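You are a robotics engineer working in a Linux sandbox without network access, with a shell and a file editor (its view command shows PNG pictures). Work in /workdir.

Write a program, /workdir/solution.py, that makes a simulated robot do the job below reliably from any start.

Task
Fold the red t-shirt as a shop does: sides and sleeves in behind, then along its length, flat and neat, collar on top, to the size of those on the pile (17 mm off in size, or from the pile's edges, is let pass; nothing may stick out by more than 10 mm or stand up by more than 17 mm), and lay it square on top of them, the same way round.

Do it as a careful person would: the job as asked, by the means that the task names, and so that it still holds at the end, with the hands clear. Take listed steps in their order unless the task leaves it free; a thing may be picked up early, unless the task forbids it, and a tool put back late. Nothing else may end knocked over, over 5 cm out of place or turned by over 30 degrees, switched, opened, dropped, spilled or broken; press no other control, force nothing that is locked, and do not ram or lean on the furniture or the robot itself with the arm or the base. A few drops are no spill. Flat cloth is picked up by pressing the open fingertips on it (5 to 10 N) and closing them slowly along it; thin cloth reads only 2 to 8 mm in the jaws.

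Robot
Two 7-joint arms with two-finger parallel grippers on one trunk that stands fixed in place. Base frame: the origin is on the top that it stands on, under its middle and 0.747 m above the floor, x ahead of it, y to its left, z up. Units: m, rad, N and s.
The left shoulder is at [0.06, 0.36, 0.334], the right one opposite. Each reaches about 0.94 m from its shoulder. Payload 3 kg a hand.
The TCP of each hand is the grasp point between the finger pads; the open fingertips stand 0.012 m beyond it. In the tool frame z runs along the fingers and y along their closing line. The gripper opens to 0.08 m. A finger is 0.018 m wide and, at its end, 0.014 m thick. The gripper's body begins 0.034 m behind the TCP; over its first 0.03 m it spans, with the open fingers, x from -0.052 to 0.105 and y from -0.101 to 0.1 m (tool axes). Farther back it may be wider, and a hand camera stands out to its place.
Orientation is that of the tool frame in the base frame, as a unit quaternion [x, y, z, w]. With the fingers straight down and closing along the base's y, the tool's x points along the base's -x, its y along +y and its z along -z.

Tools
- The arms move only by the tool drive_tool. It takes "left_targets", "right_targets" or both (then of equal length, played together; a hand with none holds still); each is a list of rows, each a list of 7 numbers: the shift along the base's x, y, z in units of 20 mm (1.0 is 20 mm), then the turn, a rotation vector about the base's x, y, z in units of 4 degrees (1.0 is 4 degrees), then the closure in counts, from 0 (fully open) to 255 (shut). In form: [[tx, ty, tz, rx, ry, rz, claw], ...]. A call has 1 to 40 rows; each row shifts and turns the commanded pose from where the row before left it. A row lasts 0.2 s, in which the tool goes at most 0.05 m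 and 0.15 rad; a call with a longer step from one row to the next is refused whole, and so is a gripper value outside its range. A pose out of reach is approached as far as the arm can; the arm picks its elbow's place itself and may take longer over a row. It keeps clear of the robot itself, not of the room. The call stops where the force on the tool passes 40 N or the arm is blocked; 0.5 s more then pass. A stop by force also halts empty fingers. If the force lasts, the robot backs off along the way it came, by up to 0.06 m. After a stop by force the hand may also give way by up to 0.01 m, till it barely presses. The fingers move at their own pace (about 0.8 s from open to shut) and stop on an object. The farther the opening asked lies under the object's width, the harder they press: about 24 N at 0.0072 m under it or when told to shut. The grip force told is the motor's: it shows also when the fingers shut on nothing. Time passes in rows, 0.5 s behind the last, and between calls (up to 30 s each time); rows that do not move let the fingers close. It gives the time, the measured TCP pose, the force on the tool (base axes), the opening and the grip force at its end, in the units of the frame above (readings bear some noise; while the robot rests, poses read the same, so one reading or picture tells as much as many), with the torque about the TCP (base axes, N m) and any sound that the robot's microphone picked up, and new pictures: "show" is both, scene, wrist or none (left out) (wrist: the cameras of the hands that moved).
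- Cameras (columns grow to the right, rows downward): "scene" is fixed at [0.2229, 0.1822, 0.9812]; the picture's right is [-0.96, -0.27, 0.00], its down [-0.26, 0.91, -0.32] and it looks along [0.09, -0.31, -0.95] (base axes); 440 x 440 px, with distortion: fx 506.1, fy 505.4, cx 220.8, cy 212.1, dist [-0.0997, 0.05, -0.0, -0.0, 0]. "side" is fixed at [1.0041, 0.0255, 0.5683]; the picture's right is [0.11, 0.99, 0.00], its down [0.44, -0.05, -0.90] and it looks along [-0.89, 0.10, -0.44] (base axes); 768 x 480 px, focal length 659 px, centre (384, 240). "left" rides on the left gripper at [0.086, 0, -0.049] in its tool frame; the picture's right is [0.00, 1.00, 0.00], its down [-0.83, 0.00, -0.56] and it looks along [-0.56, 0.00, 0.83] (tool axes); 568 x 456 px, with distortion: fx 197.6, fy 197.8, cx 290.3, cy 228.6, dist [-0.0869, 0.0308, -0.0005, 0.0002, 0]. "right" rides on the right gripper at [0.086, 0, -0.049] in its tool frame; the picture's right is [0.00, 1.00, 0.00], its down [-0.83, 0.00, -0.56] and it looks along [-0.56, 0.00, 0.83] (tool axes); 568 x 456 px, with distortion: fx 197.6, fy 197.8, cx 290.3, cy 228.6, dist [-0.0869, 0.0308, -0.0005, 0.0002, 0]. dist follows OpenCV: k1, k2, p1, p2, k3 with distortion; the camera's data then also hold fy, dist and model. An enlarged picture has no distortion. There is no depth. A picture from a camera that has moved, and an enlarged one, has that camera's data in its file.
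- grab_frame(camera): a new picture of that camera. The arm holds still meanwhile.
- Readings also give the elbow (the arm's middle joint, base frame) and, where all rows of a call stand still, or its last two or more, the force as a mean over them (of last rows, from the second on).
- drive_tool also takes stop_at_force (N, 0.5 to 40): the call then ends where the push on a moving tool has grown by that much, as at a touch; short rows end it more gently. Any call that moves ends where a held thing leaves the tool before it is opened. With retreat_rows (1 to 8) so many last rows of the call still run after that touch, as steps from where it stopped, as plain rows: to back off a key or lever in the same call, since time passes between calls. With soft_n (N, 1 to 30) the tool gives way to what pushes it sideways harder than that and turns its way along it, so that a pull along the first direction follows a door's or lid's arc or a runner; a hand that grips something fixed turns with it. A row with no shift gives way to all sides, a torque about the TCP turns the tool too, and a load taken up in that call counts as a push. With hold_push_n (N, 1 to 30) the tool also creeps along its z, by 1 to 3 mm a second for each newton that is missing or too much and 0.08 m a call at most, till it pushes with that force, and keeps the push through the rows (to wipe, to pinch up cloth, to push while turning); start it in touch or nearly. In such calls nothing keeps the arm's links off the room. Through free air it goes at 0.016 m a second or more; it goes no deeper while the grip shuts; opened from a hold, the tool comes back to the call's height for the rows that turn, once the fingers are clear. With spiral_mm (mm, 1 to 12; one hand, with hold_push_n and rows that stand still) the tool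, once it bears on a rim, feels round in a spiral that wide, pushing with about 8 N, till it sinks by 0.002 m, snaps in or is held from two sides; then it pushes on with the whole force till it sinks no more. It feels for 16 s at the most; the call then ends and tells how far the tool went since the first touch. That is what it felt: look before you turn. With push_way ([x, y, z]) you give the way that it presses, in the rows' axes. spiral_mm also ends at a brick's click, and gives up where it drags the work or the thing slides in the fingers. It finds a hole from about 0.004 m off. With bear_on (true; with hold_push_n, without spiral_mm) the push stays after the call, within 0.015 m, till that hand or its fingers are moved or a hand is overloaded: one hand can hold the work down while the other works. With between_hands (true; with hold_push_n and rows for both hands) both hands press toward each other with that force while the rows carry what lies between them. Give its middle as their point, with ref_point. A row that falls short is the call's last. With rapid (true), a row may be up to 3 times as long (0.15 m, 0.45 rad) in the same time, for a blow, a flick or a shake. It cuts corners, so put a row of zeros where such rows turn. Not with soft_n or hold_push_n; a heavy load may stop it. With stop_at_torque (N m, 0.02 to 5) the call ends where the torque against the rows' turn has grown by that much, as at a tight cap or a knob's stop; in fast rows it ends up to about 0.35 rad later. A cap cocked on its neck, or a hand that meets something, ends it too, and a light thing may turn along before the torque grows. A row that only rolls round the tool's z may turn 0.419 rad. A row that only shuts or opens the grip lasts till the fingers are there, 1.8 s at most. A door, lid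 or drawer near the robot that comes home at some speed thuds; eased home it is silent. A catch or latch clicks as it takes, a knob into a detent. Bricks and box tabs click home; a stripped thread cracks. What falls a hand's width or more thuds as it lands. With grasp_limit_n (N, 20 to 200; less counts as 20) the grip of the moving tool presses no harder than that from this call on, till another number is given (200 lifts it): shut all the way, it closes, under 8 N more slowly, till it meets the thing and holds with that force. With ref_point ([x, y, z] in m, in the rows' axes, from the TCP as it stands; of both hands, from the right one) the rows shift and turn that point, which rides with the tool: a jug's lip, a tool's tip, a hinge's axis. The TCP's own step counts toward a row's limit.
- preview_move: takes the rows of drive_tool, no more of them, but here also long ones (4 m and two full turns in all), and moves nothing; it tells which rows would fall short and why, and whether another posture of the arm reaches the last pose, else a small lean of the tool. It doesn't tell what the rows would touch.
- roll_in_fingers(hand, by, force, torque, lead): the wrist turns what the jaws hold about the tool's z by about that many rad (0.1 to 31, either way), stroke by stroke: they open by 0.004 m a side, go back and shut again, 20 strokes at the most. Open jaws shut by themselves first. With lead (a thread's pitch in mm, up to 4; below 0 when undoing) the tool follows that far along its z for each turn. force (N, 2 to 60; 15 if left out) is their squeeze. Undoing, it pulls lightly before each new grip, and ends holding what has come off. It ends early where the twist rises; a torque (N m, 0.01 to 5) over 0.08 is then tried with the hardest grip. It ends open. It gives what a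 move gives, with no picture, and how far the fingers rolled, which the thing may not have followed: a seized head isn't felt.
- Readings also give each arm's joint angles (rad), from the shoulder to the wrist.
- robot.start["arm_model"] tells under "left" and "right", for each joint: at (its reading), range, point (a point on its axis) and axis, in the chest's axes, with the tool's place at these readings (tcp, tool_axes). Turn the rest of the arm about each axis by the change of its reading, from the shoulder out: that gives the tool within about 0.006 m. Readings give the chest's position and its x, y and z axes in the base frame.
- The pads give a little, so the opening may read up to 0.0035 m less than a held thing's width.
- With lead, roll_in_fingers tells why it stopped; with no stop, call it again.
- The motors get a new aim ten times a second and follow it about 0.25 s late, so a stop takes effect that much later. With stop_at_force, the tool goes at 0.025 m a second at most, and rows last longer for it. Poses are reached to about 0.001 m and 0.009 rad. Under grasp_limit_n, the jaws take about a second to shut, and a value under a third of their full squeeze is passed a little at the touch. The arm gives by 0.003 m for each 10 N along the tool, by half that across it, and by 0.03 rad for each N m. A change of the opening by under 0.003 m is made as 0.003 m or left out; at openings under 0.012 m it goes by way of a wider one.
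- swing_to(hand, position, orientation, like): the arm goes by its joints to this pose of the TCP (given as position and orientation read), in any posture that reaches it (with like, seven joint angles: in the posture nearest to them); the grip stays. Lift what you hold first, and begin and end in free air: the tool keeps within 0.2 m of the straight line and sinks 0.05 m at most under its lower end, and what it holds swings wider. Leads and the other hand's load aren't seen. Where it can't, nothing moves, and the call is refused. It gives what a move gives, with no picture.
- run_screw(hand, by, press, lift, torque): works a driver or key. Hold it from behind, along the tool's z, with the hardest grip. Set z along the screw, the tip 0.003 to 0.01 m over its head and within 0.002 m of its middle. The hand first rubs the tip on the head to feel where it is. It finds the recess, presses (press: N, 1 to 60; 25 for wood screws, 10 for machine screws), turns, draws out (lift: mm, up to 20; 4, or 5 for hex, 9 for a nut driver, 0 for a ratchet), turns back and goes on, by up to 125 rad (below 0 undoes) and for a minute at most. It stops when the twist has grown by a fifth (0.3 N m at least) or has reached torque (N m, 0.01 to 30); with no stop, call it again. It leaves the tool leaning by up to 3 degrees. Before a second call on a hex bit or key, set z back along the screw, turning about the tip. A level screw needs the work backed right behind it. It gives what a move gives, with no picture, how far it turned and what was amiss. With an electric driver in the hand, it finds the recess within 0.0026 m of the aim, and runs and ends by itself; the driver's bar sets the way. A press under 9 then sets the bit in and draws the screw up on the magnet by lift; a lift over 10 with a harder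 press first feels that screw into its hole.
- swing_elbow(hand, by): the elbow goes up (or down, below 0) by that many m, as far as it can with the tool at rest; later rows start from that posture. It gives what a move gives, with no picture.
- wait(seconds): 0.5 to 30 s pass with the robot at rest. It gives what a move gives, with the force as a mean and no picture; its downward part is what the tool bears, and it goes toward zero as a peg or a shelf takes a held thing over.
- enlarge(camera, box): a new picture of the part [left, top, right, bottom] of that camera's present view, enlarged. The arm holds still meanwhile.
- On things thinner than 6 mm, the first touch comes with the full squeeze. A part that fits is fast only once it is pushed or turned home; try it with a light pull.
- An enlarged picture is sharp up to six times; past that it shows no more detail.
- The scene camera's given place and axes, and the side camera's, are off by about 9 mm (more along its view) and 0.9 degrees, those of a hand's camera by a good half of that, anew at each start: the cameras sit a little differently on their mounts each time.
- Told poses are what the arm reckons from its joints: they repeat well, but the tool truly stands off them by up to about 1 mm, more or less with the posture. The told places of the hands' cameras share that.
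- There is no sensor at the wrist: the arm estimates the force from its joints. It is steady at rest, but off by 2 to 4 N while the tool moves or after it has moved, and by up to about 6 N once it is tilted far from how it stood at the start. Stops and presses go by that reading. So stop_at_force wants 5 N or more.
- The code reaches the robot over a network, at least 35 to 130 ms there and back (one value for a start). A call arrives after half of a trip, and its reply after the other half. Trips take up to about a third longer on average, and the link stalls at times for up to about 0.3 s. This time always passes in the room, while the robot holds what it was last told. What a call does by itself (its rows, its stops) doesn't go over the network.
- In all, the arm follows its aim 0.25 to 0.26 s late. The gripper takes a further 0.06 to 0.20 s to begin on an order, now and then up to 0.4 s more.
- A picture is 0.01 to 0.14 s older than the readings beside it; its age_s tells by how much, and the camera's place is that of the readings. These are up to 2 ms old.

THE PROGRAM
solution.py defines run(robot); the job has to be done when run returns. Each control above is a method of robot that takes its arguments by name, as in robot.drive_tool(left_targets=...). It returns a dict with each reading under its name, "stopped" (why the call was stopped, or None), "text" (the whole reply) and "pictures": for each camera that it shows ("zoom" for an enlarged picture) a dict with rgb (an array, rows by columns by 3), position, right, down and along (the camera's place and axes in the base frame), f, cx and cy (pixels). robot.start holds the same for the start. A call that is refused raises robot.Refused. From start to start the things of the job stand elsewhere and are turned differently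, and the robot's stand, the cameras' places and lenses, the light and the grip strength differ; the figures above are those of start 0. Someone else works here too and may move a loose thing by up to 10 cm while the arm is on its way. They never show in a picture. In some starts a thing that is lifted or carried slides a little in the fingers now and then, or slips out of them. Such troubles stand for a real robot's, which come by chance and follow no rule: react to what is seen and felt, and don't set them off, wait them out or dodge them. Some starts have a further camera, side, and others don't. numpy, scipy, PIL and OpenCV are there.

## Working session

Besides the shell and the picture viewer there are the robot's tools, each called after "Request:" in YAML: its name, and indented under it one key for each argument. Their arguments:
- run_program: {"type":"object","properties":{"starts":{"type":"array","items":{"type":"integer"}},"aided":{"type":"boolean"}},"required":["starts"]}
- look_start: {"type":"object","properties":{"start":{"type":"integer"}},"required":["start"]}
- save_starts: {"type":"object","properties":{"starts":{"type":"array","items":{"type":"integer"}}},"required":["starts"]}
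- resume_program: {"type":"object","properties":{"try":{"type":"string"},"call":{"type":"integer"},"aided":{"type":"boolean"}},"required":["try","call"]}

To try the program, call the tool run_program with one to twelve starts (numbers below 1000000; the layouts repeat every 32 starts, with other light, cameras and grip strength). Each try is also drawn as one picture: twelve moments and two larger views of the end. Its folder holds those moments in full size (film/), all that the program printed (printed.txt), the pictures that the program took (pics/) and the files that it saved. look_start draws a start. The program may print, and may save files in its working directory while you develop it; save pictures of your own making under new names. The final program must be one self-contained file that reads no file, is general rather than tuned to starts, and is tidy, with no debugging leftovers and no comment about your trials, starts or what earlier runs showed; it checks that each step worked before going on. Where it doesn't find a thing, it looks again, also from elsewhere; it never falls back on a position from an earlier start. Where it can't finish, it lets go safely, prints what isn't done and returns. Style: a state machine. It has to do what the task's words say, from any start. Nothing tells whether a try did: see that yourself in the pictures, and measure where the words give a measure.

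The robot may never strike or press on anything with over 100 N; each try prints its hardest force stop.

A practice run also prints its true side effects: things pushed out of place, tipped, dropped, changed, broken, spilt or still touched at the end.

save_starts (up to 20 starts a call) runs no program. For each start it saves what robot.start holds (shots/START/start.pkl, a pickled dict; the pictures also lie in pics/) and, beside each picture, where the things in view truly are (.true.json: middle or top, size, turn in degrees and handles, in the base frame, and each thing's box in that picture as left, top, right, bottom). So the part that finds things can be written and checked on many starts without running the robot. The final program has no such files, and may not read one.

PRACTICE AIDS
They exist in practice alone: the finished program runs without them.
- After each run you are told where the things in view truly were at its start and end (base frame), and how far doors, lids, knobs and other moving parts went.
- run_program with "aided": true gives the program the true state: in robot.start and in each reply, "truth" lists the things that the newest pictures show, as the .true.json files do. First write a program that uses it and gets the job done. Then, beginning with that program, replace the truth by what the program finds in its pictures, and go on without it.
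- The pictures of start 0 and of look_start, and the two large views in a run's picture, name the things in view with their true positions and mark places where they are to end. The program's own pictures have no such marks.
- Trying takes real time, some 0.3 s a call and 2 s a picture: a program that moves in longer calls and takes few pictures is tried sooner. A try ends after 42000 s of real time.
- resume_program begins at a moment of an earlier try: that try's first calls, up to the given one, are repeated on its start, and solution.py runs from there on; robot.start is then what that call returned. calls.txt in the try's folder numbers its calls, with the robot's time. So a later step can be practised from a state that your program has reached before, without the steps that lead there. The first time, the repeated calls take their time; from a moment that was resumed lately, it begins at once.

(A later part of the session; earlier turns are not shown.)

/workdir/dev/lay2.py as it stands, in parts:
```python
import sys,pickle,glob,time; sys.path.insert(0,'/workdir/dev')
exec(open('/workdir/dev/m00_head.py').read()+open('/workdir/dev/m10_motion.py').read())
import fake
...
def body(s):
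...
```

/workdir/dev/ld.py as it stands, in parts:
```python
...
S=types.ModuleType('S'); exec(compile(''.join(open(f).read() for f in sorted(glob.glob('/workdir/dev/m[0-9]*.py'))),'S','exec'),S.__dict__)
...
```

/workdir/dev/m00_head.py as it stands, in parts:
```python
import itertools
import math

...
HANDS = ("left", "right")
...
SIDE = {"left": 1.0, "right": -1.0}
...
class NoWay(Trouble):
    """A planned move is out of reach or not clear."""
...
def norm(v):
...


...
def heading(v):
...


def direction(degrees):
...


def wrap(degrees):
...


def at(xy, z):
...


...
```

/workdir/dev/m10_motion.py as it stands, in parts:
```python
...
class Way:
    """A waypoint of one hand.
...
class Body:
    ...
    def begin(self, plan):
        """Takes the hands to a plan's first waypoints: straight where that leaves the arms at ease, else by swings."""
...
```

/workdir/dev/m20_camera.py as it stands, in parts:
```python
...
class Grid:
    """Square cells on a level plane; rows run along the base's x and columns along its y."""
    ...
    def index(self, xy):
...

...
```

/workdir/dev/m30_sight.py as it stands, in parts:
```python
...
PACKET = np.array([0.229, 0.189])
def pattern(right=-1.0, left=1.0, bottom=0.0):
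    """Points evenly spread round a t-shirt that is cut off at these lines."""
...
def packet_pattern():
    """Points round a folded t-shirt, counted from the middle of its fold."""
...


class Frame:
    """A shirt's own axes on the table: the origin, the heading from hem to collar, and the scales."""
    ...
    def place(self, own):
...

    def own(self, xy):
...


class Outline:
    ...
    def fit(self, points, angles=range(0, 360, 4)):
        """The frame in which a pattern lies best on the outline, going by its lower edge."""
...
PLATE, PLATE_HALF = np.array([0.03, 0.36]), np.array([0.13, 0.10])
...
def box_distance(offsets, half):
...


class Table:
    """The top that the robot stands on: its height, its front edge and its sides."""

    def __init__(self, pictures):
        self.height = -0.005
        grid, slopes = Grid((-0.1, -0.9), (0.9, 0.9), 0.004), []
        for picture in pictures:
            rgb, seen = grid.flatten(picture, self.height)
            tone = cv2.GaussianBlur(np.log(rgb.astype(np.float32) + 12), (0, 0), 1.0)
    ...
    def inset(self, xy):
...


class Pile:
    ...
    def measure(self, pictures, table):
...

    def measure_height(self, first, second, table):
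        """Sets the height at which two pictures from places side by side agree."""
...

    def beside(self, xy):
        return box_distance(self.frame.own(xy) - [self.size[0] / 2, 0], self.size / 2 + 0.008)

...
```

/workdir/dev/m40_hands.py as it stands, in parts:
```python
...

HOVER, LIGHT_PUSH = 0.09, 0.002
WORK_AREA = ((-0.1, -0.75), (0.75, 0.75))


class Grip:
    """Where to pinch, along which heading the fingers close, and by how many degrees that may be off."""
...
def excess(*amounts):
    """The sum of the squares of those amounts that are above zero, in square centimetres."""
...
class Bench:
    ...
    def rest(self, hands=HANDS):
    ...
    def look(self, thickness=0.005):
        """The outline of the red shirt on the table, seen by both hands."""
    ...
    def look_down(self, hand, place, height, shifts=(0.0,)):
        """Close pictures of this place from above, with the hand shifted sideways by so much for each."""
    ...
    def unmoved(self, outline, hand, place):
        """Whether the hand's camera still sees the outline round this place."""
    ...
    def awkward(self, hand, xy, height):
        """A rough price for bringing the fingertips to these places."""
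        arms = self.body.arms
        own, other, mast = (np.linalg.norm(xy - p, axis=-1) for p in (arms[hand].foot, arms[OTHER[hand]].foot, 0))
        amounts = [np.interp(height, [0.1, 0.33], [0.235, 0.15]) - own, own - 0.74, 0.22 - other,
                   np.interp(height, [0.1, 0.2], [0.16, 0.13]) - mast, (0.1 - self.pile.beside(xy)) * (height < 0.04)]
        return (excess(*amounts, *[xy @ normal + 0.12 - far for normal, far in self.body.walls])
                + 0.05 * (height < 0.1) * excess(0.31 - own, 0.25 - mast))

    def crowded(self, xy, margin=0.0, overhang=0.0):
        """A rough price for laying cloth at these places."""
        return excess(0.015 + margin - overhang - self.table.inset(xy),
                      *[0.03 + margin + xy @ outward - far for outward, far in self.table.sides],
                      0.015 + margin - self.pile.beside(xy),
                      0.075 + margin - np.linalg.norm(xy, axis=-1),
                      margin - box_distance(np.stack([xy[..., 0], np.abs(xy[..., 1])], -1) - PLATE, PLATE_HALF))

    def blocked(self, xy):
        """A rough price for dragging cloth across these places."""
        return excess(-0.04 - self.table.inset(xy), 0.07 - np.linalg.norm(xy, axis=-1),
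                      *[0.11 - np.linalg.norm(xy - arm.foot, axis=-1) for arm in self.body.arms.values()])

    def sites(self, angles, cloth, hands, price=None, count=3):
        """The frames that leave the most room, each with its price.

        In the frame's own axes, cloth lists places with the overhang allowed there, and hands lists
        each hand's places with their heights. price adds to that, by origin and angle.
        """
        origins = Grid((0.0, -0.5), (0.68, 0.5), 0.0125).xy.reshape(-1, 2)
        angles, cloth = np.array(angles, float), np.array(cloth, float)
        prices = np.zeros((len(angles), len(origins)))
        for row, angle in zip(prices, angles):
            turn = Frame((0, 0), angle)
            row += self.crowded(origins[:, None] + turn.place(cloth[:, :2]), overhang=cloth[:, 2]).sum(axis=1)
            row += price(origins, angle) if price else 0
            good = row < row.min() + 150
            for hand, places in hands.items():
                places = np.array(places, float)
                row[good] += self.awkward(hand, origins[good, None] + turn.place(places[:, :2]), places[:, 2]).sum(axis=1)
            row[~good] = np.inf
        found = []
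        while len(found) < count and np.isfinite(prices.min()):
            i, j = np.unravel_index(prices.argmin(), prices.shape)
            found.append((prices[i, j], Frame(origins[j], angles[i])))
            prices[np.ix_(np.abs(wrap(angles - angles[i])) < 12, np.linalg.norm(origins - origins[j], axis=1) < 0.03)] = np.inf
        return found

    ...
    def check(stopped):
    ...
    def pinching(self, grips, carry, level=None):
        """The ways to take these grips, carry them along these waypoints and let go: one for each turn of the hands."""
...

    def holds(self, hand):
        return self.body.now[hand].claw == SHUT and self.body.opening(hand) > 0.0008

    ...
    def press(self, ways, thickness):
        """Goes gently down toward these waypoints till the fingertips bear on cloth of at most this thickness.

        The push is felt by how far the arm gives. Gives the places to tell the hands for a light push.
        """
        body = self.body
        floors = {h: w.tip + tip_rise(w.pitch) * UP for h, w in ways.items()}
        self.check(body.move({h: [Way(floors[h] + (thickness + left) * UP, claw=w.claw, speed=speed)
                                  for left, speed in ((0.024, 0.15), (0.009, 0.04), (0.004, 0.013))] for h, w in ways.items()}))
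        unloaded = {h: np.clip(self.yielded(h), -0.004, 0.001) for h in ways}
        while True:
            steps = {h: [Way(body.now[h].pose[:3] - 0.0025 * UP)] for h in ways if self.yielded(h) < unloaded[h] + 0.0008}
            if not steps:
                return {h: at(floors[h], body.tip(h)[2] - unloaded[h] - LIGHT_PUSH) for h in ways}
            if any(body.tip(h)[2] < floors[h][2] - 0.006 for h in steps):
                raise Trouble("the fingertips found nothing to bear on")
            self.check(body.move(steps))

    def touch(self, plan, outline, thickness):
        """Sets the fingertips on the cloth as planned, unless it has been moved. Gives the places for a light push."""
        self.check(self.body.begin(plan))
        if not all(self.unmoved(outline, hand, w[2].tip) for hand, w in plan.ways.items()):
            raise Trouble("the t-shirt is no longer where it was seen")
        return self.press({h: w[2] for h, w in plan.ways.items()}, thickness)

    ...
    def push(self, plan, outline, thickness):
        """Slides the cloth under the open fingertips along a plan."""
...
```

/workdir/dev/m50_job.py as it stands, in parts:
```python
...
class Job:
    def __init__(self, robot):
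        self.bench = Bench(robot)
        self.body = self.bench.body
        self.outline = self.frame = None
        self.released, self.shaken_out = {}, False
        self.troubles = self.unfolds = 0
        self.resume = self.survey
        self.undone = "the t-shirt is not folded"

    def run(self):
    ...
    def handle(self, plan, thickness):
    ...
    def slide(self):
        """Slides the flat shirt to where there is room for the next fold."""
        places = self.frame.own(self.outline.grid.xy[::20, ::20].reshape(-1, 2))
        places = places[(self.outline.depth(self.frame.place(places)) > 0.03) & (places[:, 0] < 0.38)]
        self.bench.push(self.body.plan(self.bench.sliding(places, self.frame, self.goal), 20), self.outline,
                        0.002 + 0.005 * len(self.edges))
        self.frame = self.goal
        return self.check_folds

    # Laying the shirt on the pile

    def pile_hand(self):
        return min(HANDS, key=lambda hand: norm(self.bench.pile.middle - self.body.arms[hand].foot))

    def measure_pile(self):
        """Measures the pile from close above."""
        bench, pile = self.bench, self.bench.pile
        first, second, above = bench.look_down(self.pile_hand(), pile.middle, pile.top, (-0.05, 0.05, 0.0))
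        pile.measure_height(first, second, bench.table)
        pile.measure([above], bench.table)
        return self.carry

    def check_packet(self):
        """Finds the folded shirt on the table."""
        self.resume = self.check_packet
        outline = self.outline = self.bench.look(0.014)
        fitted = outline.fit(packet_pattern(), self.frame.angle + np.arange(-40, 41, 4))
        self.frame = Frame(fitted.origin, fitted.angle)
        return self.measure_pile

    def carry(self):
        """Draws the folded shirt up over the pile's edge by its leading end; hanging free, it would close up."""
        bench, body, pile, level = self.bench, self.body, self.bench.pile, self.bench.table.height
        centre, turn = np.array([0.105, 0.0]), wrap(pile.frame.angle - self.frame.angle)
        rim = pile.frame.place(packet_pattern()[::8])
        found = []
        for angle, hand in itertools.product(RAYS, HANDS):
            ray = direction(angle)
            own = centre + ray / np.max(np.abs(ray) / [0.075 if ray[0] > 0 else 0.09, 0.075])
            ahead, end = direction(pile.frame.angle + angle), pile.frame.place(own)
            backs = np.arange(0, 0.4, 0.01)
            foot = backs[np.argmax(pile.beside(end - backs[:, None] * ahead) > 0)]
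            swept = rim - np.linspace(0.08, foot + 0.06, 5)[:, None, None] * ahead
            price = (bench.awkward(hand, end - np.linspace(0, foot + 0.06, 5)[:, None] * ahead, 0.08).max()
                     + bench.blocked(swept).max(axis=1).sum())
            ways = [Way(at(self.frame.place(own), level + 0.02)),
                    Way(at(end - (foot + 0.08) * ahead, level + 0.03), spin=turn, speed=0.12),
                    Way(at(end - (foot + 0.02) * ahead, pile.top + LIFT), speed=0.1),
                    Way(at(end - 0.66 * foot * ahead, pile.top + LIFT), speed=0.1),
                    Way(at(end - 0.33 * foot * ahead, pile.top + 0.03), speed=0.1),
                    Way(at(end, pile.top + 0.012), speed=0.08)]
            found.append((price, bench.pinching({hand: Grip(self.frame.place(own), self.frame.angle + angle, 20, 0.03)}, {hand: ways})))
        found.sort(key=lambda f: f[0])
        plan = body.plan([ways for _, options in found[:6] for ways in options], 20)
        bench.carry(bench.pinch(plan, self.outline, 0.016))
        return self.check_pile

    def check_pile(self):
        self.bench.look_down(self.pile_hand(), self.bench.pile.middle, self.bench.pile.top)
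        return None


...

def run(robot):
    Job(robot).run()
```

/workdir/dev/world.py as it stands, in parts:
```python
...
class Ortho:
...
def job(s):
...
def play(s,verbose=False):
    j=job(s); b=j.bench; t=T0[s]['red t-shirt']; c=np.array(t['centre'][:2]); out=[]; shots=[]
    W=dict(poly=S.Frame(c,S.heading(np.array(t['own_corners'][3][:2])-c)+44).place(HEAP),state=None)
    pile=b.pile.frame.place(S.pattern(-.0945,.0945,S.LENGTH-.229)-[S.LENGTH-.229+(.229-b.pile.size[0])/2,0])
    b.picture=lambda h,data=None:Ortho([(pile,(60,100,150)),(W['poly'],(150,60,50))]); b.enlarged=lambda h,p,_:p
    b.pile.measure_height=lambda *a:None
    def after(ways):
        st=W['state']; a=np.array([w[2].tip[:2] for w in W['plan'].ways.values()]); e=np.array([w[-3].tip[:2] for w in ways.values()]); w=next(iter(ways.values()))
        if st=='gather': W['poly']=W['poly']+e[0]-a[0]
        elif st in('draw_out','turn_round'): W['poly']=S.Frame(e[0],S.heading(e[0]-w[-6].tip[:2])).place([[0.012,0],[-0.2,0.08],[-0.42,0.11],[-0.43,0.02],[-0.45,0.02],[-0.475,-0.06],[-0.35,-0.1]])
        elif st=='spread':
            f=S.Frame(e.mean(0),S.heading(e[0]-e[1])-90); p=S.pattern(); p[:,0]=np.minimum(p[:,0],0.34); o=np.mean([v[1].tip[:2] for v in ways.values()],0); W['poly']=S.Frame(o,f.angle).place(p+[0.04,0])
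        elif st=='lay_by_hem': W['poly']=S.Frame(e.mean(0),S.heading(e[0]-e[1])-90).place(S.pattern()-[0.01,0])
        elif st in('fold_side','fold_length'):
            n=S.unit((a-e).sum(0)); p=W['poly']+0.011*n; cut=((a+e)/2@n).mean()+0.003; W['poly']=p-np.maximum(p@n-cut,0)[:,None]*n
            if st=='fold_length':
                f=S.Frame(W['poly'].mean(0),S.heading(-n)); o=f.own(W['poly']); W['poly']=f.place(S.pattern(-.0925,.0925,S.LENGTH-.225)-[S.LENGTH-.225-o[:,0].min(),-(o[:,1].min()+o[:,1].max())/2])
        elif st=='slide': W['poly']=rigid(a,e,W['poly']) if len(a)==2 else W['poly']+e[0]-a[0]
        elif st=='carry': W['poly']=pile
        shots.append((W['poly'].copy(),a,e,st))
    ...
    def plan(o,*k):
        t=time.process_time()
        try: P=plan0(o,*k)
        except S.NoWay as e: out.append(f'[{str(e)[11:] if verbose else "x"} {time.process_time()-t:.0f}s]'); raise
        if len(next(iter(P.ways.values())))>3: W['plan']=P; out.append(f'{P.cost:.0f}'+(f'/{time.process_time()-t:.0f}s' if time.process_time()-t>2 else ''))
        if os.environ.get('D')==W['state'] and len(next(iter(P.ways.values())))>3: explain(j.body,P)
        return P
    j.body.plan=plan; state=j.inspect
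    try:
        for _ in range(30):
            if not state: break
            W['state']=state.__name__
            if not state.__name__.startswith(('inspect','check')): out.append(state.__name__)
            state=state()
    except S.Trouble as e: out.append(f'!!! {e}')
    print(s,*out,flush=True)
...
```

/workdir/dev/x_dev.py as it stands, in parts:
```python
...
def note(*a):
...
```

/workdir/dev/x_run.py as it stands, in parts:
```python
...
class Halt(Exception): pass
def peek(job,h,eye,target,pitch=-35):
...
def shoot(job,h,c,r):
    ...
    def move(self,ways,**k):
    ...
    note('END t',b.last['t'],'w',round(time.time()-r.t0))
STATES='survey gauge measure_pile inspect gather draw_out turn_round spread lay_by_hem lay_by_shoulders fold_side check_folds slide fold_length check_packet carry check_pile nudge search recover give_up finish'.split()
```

View /workdir/v/a.png

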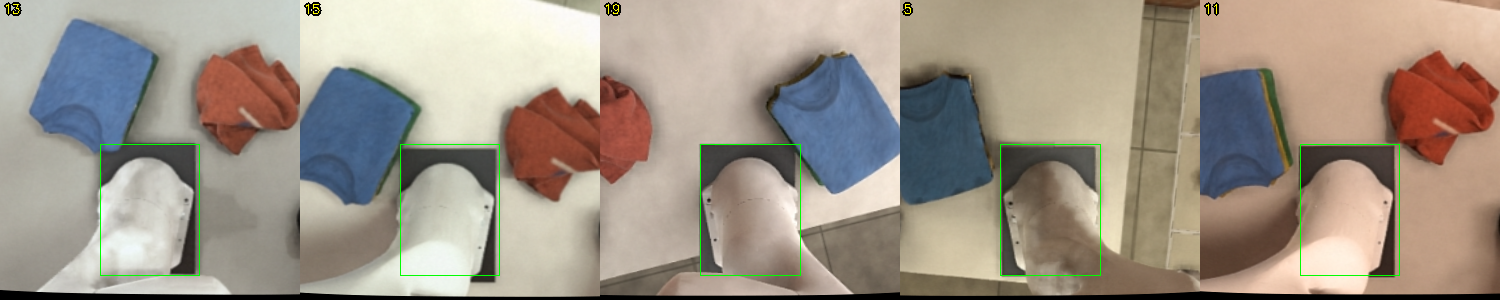

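```bash
cd /workdir/dev; python3 - <<'E'
s=open('m00_head.py').read()
s=s.replace("import itertools\n","import copy\nimport itertools\n")
open('m00_head.py','w').write(s)

s=open('m30_sight.py').read()
s=s.replace('''    def beside(self, xy):
        return box''','''    def moved(self, own):
        """The pile as it would stand after this shift along its own axes."""
        pile, shift = copy.copy(self), np.asarray(own, float) @ self.frame.axes
        pile.frame, pile.middle = Frame(self.frame.origin + shift, self.frame.angle), self.middle + shift
        return pile

    def beside(self, xy):
        return box''')
s=s.replace('''class Table:''','''def beside_plates(xy):
    return box_distance(np.stack([xy[..., 0], np.abs(xy[..., 1])], -1) - PLATE, PLATE_HALF)


class Table:''')
open('m30_sight.py','w').write(s)

s=open('m40_hands.py').read()
s=s.replace("margin - box_distance(np.stack([xy[..., 0], np.abs(xy[..., 1])], -1) - PLATE, PLATE_HALF))","margin - beside_plates(xy))")
a=s.index("    def blocked(self"); b=s.index("    def sites(self")
s=s[:a]+s[b:]
s=s.replace('''        amounts = [np.interp(height, [0.1, 0.33], [0.235, 0.15]) - own, own - 0.74, 0.22 - other,
''','''        passing = (xy[..., 0] - arms[hand].foot[0]) / own * norm(arms["left"].foot - arms["right"].foot)
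        amounts = [np.interp(height, [0.1, 0.33], [0.235, 0.15]) - own, (own - 0.74) / 3, own - 0.86, 0.22 - other,
                   (0.16 - passing) * (own > 0.65),
''')
s=s.replace('''    def holds(self, hand):''','''    def laying(self, frame, width, level, goal, top):
        """The ways to lift a folded shirt by both ends of its fold and lay it down in another frame, collar end first."""
        turn = wrap(goal.angle - frame.angle)
        halfway = Frame((frame.place([0.06, 0]) + goal.place([0.235, 0])) / 2, frame.angle + turn / 2)
        halfway.origin[0] = max(halfway.origin[0], 0.3)
        grips, ways = {}, {}
        for hand in HANDS:
            across = SIDE[hand] * np.sign(goal.axes[1, 1]) * (width / 2 - 0.018)
            grips[hand] = Grip(frame.place([FOLD_GRIP, across]), frame.angle, 15)
            ways[hand] = [Way(at(frame.place([0.03, across]), level + 0.12), speed=0.15),
                          Way(at(frame.place([0.06, across]), top + 0.25), give=(20, 25, 25), speed=0.15),
                          Way(at(halfway.place([0, across]), top + 0.26), give=(20, 30, 30), spin=turn / 2, speed=0.12),
                          Way(at(goal.place([0.235, across]), top + 0.25), give=(30, 35, 35), spin=turn / 2, speed=0.12),
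                          Way(at(goal.place([0.22, across]), top + 0.215), rows=4),
                          Way(at(goal.place([0.11, across]), top + 0.115), give=(15, 35, 30), speed=0.1),
                          Way(at(goal.place([FOLD_LAID, across]), top + 0.012), give=(15, 30, 12), speed=0.08)]
        return self.pinching(grips, ways, level)

    def dragging(self, shift):
        """The ways to draw the pile along its own axes, first along the one and then the other, by a hand on its top."""
        pile, hand = self.pile, self.nearer_hand(self.pile.middle)
        grip = Grip(pile.middle, heading(pile.middle - self.body.arms[hand].foot) + 90, 60, 0.075)
        return self.pinching({hand: grip}, {hand: [Way(at(pile.moved(leg).middle, pile.top), speed=0.06)
                                                   for leg in (shift * [1, 0], shift)]}, pile.top)

    def shoving(self, pile, axis, length):
        """The ways to push a pile along one of its own axes, with the open fingertips low on its side."""
        ahead, level = np.sign(length) * pile.frame.axes[axis], self.table.height
        side = pile.middle - (pile.size[axis] / 2 + 0.012) * ahead
        steps = [(-0.04, 0.03, 0.12), (-0.025, 0.022, 0.05), (abs(length), 0.022, 0.04),
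                 (abs(length) - 0.03, 0.03, 0.08), (abs(length) - 0.04, 0.14, 0.2)]
        return [{hand: [Way(at(side - 0.04 * ahead, level + 0.14), heading(-ahead), 45, give=(2, 3, 0), claw=0)]
                 + [Way(at(side + gone * ahead, level + height), speed=speed) for gone, height, speed in steps]}
                for hand in sorted(HANDS, key=lambda h: h != self.nearer_hand(pile.middle))]

    def nearer_hand(self, place):
        return min(HANDS, key=lambda hand: norm(place - self.body.arms[hand].foot))

    def cost(self, options, pile=None):
        """The cost of the easiest of these moves with the pile standing so; infinite where there is no way."""
        self.body.pile = pile or self.pile
        try:
            return self.body.plan(options).cost
        except NoWay:
            return math.inf
        finally:
            self.body.pile = self.pile

    def holds(self, hand):''')
s=s.replace("HOVER, LIGHT_PUSH = 0.09, 0.002\n","HOVER, LIGHT_PUSH = 0.09, 0.002\nFOLD_GRIP, FOLD_LAID = 0.008, 0.008\n")
open('m40_hands.py','w').write(s)

s=open('m50_job.py').read()
a=s.index("    # Laying the shirt on the pile"); b=s.index("def run(robot):")
s=s[:a]+'''    # Laying the shirt on the pile

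    def check_packet(self):
        """Finds the folded shirt on the table and chooses what has to be moved before it can be laid on the pile."""
        bench = self.bench
        self.resume = self.check_packet
        if self.shift is None:
            return self.measure_pile
        outline = self.outline = bench.look(0.012)
        fitted = outline.fit(packet_pattern(), self.frame.angle + np.arange(-40, 41, 4))
        self.frame, self.size = Frame(fitted.origin, fitted.angle), PACKET * fitted.scale
        stands = [bench.pile.moved(leg) for leg in (self.shift * [1, 0], self.shift)]
        cloth = packet_pattern()[::10]

        def in_the_way(xy):
            return sum(excess(0.03 - stand.beside(xy)).sum(axis=-1) for stand in stands) * self.shift.any()

        def cost(site):
            return in_the_way(site.place(cloth)) * 50 + bench.cost(self.laying(site, stands[-1]), stands[-1])

        if cost(self.frame) < 60:
            return self.fetch_pile if self.shift.any() else self.carry
        ends = {h: [[0, SIDE[h] * np.sign(bench.pile.frame.axes[1, 1]) * 0.075, 0]] for h in HANDS}
        sites = bench.sites(self.frame.angle + np.arange(-75, 76, 5), np.c_[cloth, np.zeros(len(cloth))], ends, lambda origins, angle: (
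            (wrap(angle - bench.pile.frame.angle) / 15) ** 2 + 3 * in_the_way(origins[:, None] + Frame((0, 0), angle).place(cloth))
            + 20 * np.linalg.norm(origins + 0.11 * direction(angle) - [0.35, 0], axis=1)))
        self.goal = sites[0][1]
        return self.slide

    def laying(self, frame, pile):
        return self.bench.laying(frame, self.size[1], self.bench.table.height, pile.frame, pile.top)

    def measure_pile(self):
        """Measures the pile from close above, and finds how far it has to come for both hands to reach over it."""
        bench, pile = self.bench, self.bench.pile
        first, second, above = bench.look_down(bench.nearer_hand(pile.middle), pile.middle, pile.top, (-0.05, 0.05, 0.0))
        pile.measure_height(first, second, bench.table)
        pile.measure([above], bench.table)
        self.home = self.home or pile.frame
        self.shift = self.pile_shift()
        return self.check_packet

    def pile_shift(self):
        bench, pile = self.bench, self.bench.pile

        def reach(stand):
            return bench.cost(bench.laying(stand.frame, PACKET[1], stand.top, stand.frame, stand.top), stand)

        best = (reach(pile), np.zeros(2))
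        if best[0] < 25:
            return best[1]
        shifts = Grid((-0.26, -0.3), (0.27, 0.31), 0.02).xy.reshape(-1, 2).round(3)
        lengths = np.abs(shifts).sum(axis=1)
        rim = pile.frame.place(packet_pattern()[::3])
        prices = 30 * lengths + np.count_nonzero(shifts, axis=1)
        for share in ([0.5, 0], [1, 0], [1, 0.3], [1, 0.6], [1, 1]):
            rims = rim + (shifts * share @ pile.frame.axes)[:, None]
            prices += 20 * excess(min(beside_plates(rim).min() - 0.003, 0.01) - beside_plates(rims).min(axis=1),
                                  0.07 - np.linalg.norm(rims, axis=2).min(axis=1), -0.03 - bench.table.inset(rims).min(axis=1))
        for hand in HANDS:
            across = SIDE[hand] * np.sign(pile.frame.axes[1, 1]) * 0.075
            for along, height in ((0, 0.08), (0.235, 0.31)):
                prices += bench.awkward(hand, pile.frame.place(shifts + [along, across]), height)
        for _ in range(8):
            shift = shifts[prices.argmin()]
            prices[np.linalg.norm(shifts - shift, axis=1) < 0.035] = np.inf
            cost = reach(pile.moved(shift))
            if cost < best[0]:
                cost += 0.2 * (bench.cost(bench.dragging(shift)) + sum(
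                    bench.cost(bench.shoving(pile.moved(shift * [1, axis]), axis, -shift[axis]), pile.moved(shift * [axis, 0]))
                    for axis in np.flatnonzero(shift)))
                best = min(best, (cost, shift), key=lambda choice: choice[0])
            if best[0] < 15:
                break
        if math.isinf(best[0]):
            raise NoWay("there is no place for the pile where both hands reach over it")
        return best[1]

    def fetch_pile(self):
        """Draws the pile to where both hands reach over it."""
        bench, pile = self.bench, self.bench.pile
        plan, moved = self.body.plan(bench.dragging(self.shift)), pile.moved(self.shift)
        self.shift = None
        bench.push(plan, None, 0.008)
        bench.pile = self.body.pile = moved
        return self.measure_pile

    def carry(self):
        """Lifts the folded shirt by both ends of its fold and lays it on the pile."""
        self.handle(self.body.plan(self.laying(self.frame, self.bench.pile)), 0.012)
        return self.check_pile

    def check_pile(self):
        bench, pile = self.bench, self.bench.pile
        bench.rest()
        bench.look_down(bench.nearer_hand(pile.middle), pile.middle, pile.top)
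        return self.return_pile

    def return_pile(self):
        """Pushes the pile back to where it stood."""
        bench, pile = self.bench, self.bench.pile
        off = pile.frame.own(self.home.origin)
        if norm(off) < 0.02:
            return None
        axis = int(abs(off[1]) > 0.012)
        moved = self.body.pile = pile.moved(off * np.eye(2)[axis])
        plan = self.body.plan(bench.shoving(pile, axis, off[axis]))
        bench.check(self.body.begin(plan) or self.body.move(plan.ways))
        bench.pile = moved
        return self.check_pile


'''+s[b:]
s=s.replace("self.outline = self.frame = None","self.outline = self.frame = self.home = self.shift = None")
s=s.replace("        self.frame = self.goal\n        return self.check_folds","        self.frame = self.goal\n        return self.resume")
open('m50_job.py','w').write(s)
s=open('m40_hands.py').read()
s=s.replace("        if not all(self.unmoved(outline","        if outline and not all(self.unmoved(outline")
s=s.replace("floors[h][2] - 0.006 for","floors[h][2] - 0.012 for")
open('m40_hands.py','w').write(s)
E
cat > c2.py <<'E'
def views(job):
    b=job.body; p=job.bench.pile; h=job.bench.nearer_hand(p.middle); r=job.bench.robot
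    note('pile',p.middle,p.frame.angle,p.size,p.top); note(r.T); n=0
    for a in (0,-45*SIDE[h],90*SIDE[h],-80*SIDE[h]):
        try: peek(job,h,at(p.middle+0.27*direction(a),p.top+0.12),p.middle,-38); shoot(job,h,at(p.middle,p.top),0.15); n+=1
        except Trouble as e: pass
        if n>1: break
def go(job):
    job.run(); views(job)
E
python3 - <<'E'
s=open('/workdir/dev/x_run.py').read()
s=s.replace("carry check_pile nudge","fetch_pile return_pile carry check_pile pat relay nudge")
open('/workdir/dev/x_run.py','w').write(s)
s=open('/workdir/dev/world.py').read()
s=s.replace("""    pile=b.pile.frame.place(S.pattern(-.0945,.0945,S.LENGTH-.229)-[S.LENGTH-.229+(.229-b.pile.size[0])/2,0])
    b.picture=lambda h,data=None:Ortho([(pile,(60,100,150))""","""    pl=lambda:b.pile.frame.place(S.pattern(-.0945,.0945,S.LENGTH-.229)-[S.LENGTH-.229+(.229-b.pile.size[0])/2,0]); pile=pl()
    b.picture=lambda h,data=None:Ortho([(pl(),(60,100,150))""")
s=s.replace("elif st=='carry': W['poly']=pile","elif st=='carry': W['poly']=pl()")
s=s.replace("            state=state()\n","            if state.__name__=='fetch_pile': out.append(str(j.shift.tolist()))\n            state=state()\n")
s=s.replace("        except S.NoWay as e: out.append","        except S.NoWay as e: W['state']!='measure_pile' and out.append").replace("W['plan']=P; out.append","W['plan']=P; W['state']!='measure_pile' and out.append").replace("range(30)","range(40)")
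open('/workdir/dev/world.py','w').write(s)
E
time V=1 D=carry python3 world.py 22 2>&1 | tail -16 | cut -c1-260
```

```text
   l [0.4, 0.04, 0.08][-152, -17, 0] r [0.26, -0.01, 0.08][26, -7, 0]
   l [0.4, 0.04, 0.02][-152, -17, 0] r [0.26, -0.01, 0.02][26, -7, 0]
   l [0.4, 0.04, -0.0][-152, -17, 0] r [0.26, -0.01, -0.0][26, -7, 0] l.floor3=0.013
   l [0.4, 0.06, 0.12][-152, -17, 0] r [0.25, 0.01, 0.12][26, -7, 0]
   l [0.39, 0.08, 0.3][-147, -19, 1] r [0.24, 0.04, 0.3][31, -10, 6]
   l [0.36, 0.35, 0.32][-115, -33, 20] r [0.24, 0.25, 0.32][59, -2, -21]
   l [0.21, 0.62, 0.3][-70, -20, 14] r [0.15, 0.48, 0.3][78, -29, -56] l.room1=0.018 r.reach3=0.141 o.room0=0.020
   l [0.22, 0.61, 0.27][-70, -20, 14] r [0.16, 0.47, 0.27][78, -29, -56] l.room1=0.030 r.reach3=0.179 o.room0=0.027
   l [0.32, 0.57, 0.17][-67, -19, 12] r [0.26, 0.43, 0.17][84, -20, -15]
   l [0.42, 0.53, 0.07][-65, -5, 3] r [0.36, 0.39, 0.07][87, -20, 0]
   l [0.42, 0.53, 0.07][-65, -5, 3] r [0.36, 0.39, 0.07][87, -20, 0]
   l [0.42, 0.53, 0.1][-65, -5, 3] r [0.36, 0.39, 0.1][87, -20, 0] o.room0=0.034
   l [0.42, 0.48, 0.16][-47, -13, 9] r [0.36, 0.33, 0.14][105, -8, 1]
22 draw_out 1 spread 3 lay_by_hem 2 fold_side 13 fold_side 3 fold_length 60 slide 1 fold_length 60 measure_pile 31/3s carry 31/3s return_pile
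real	0m11.601s
user	0m15.606s
sys	0m0.132s
```

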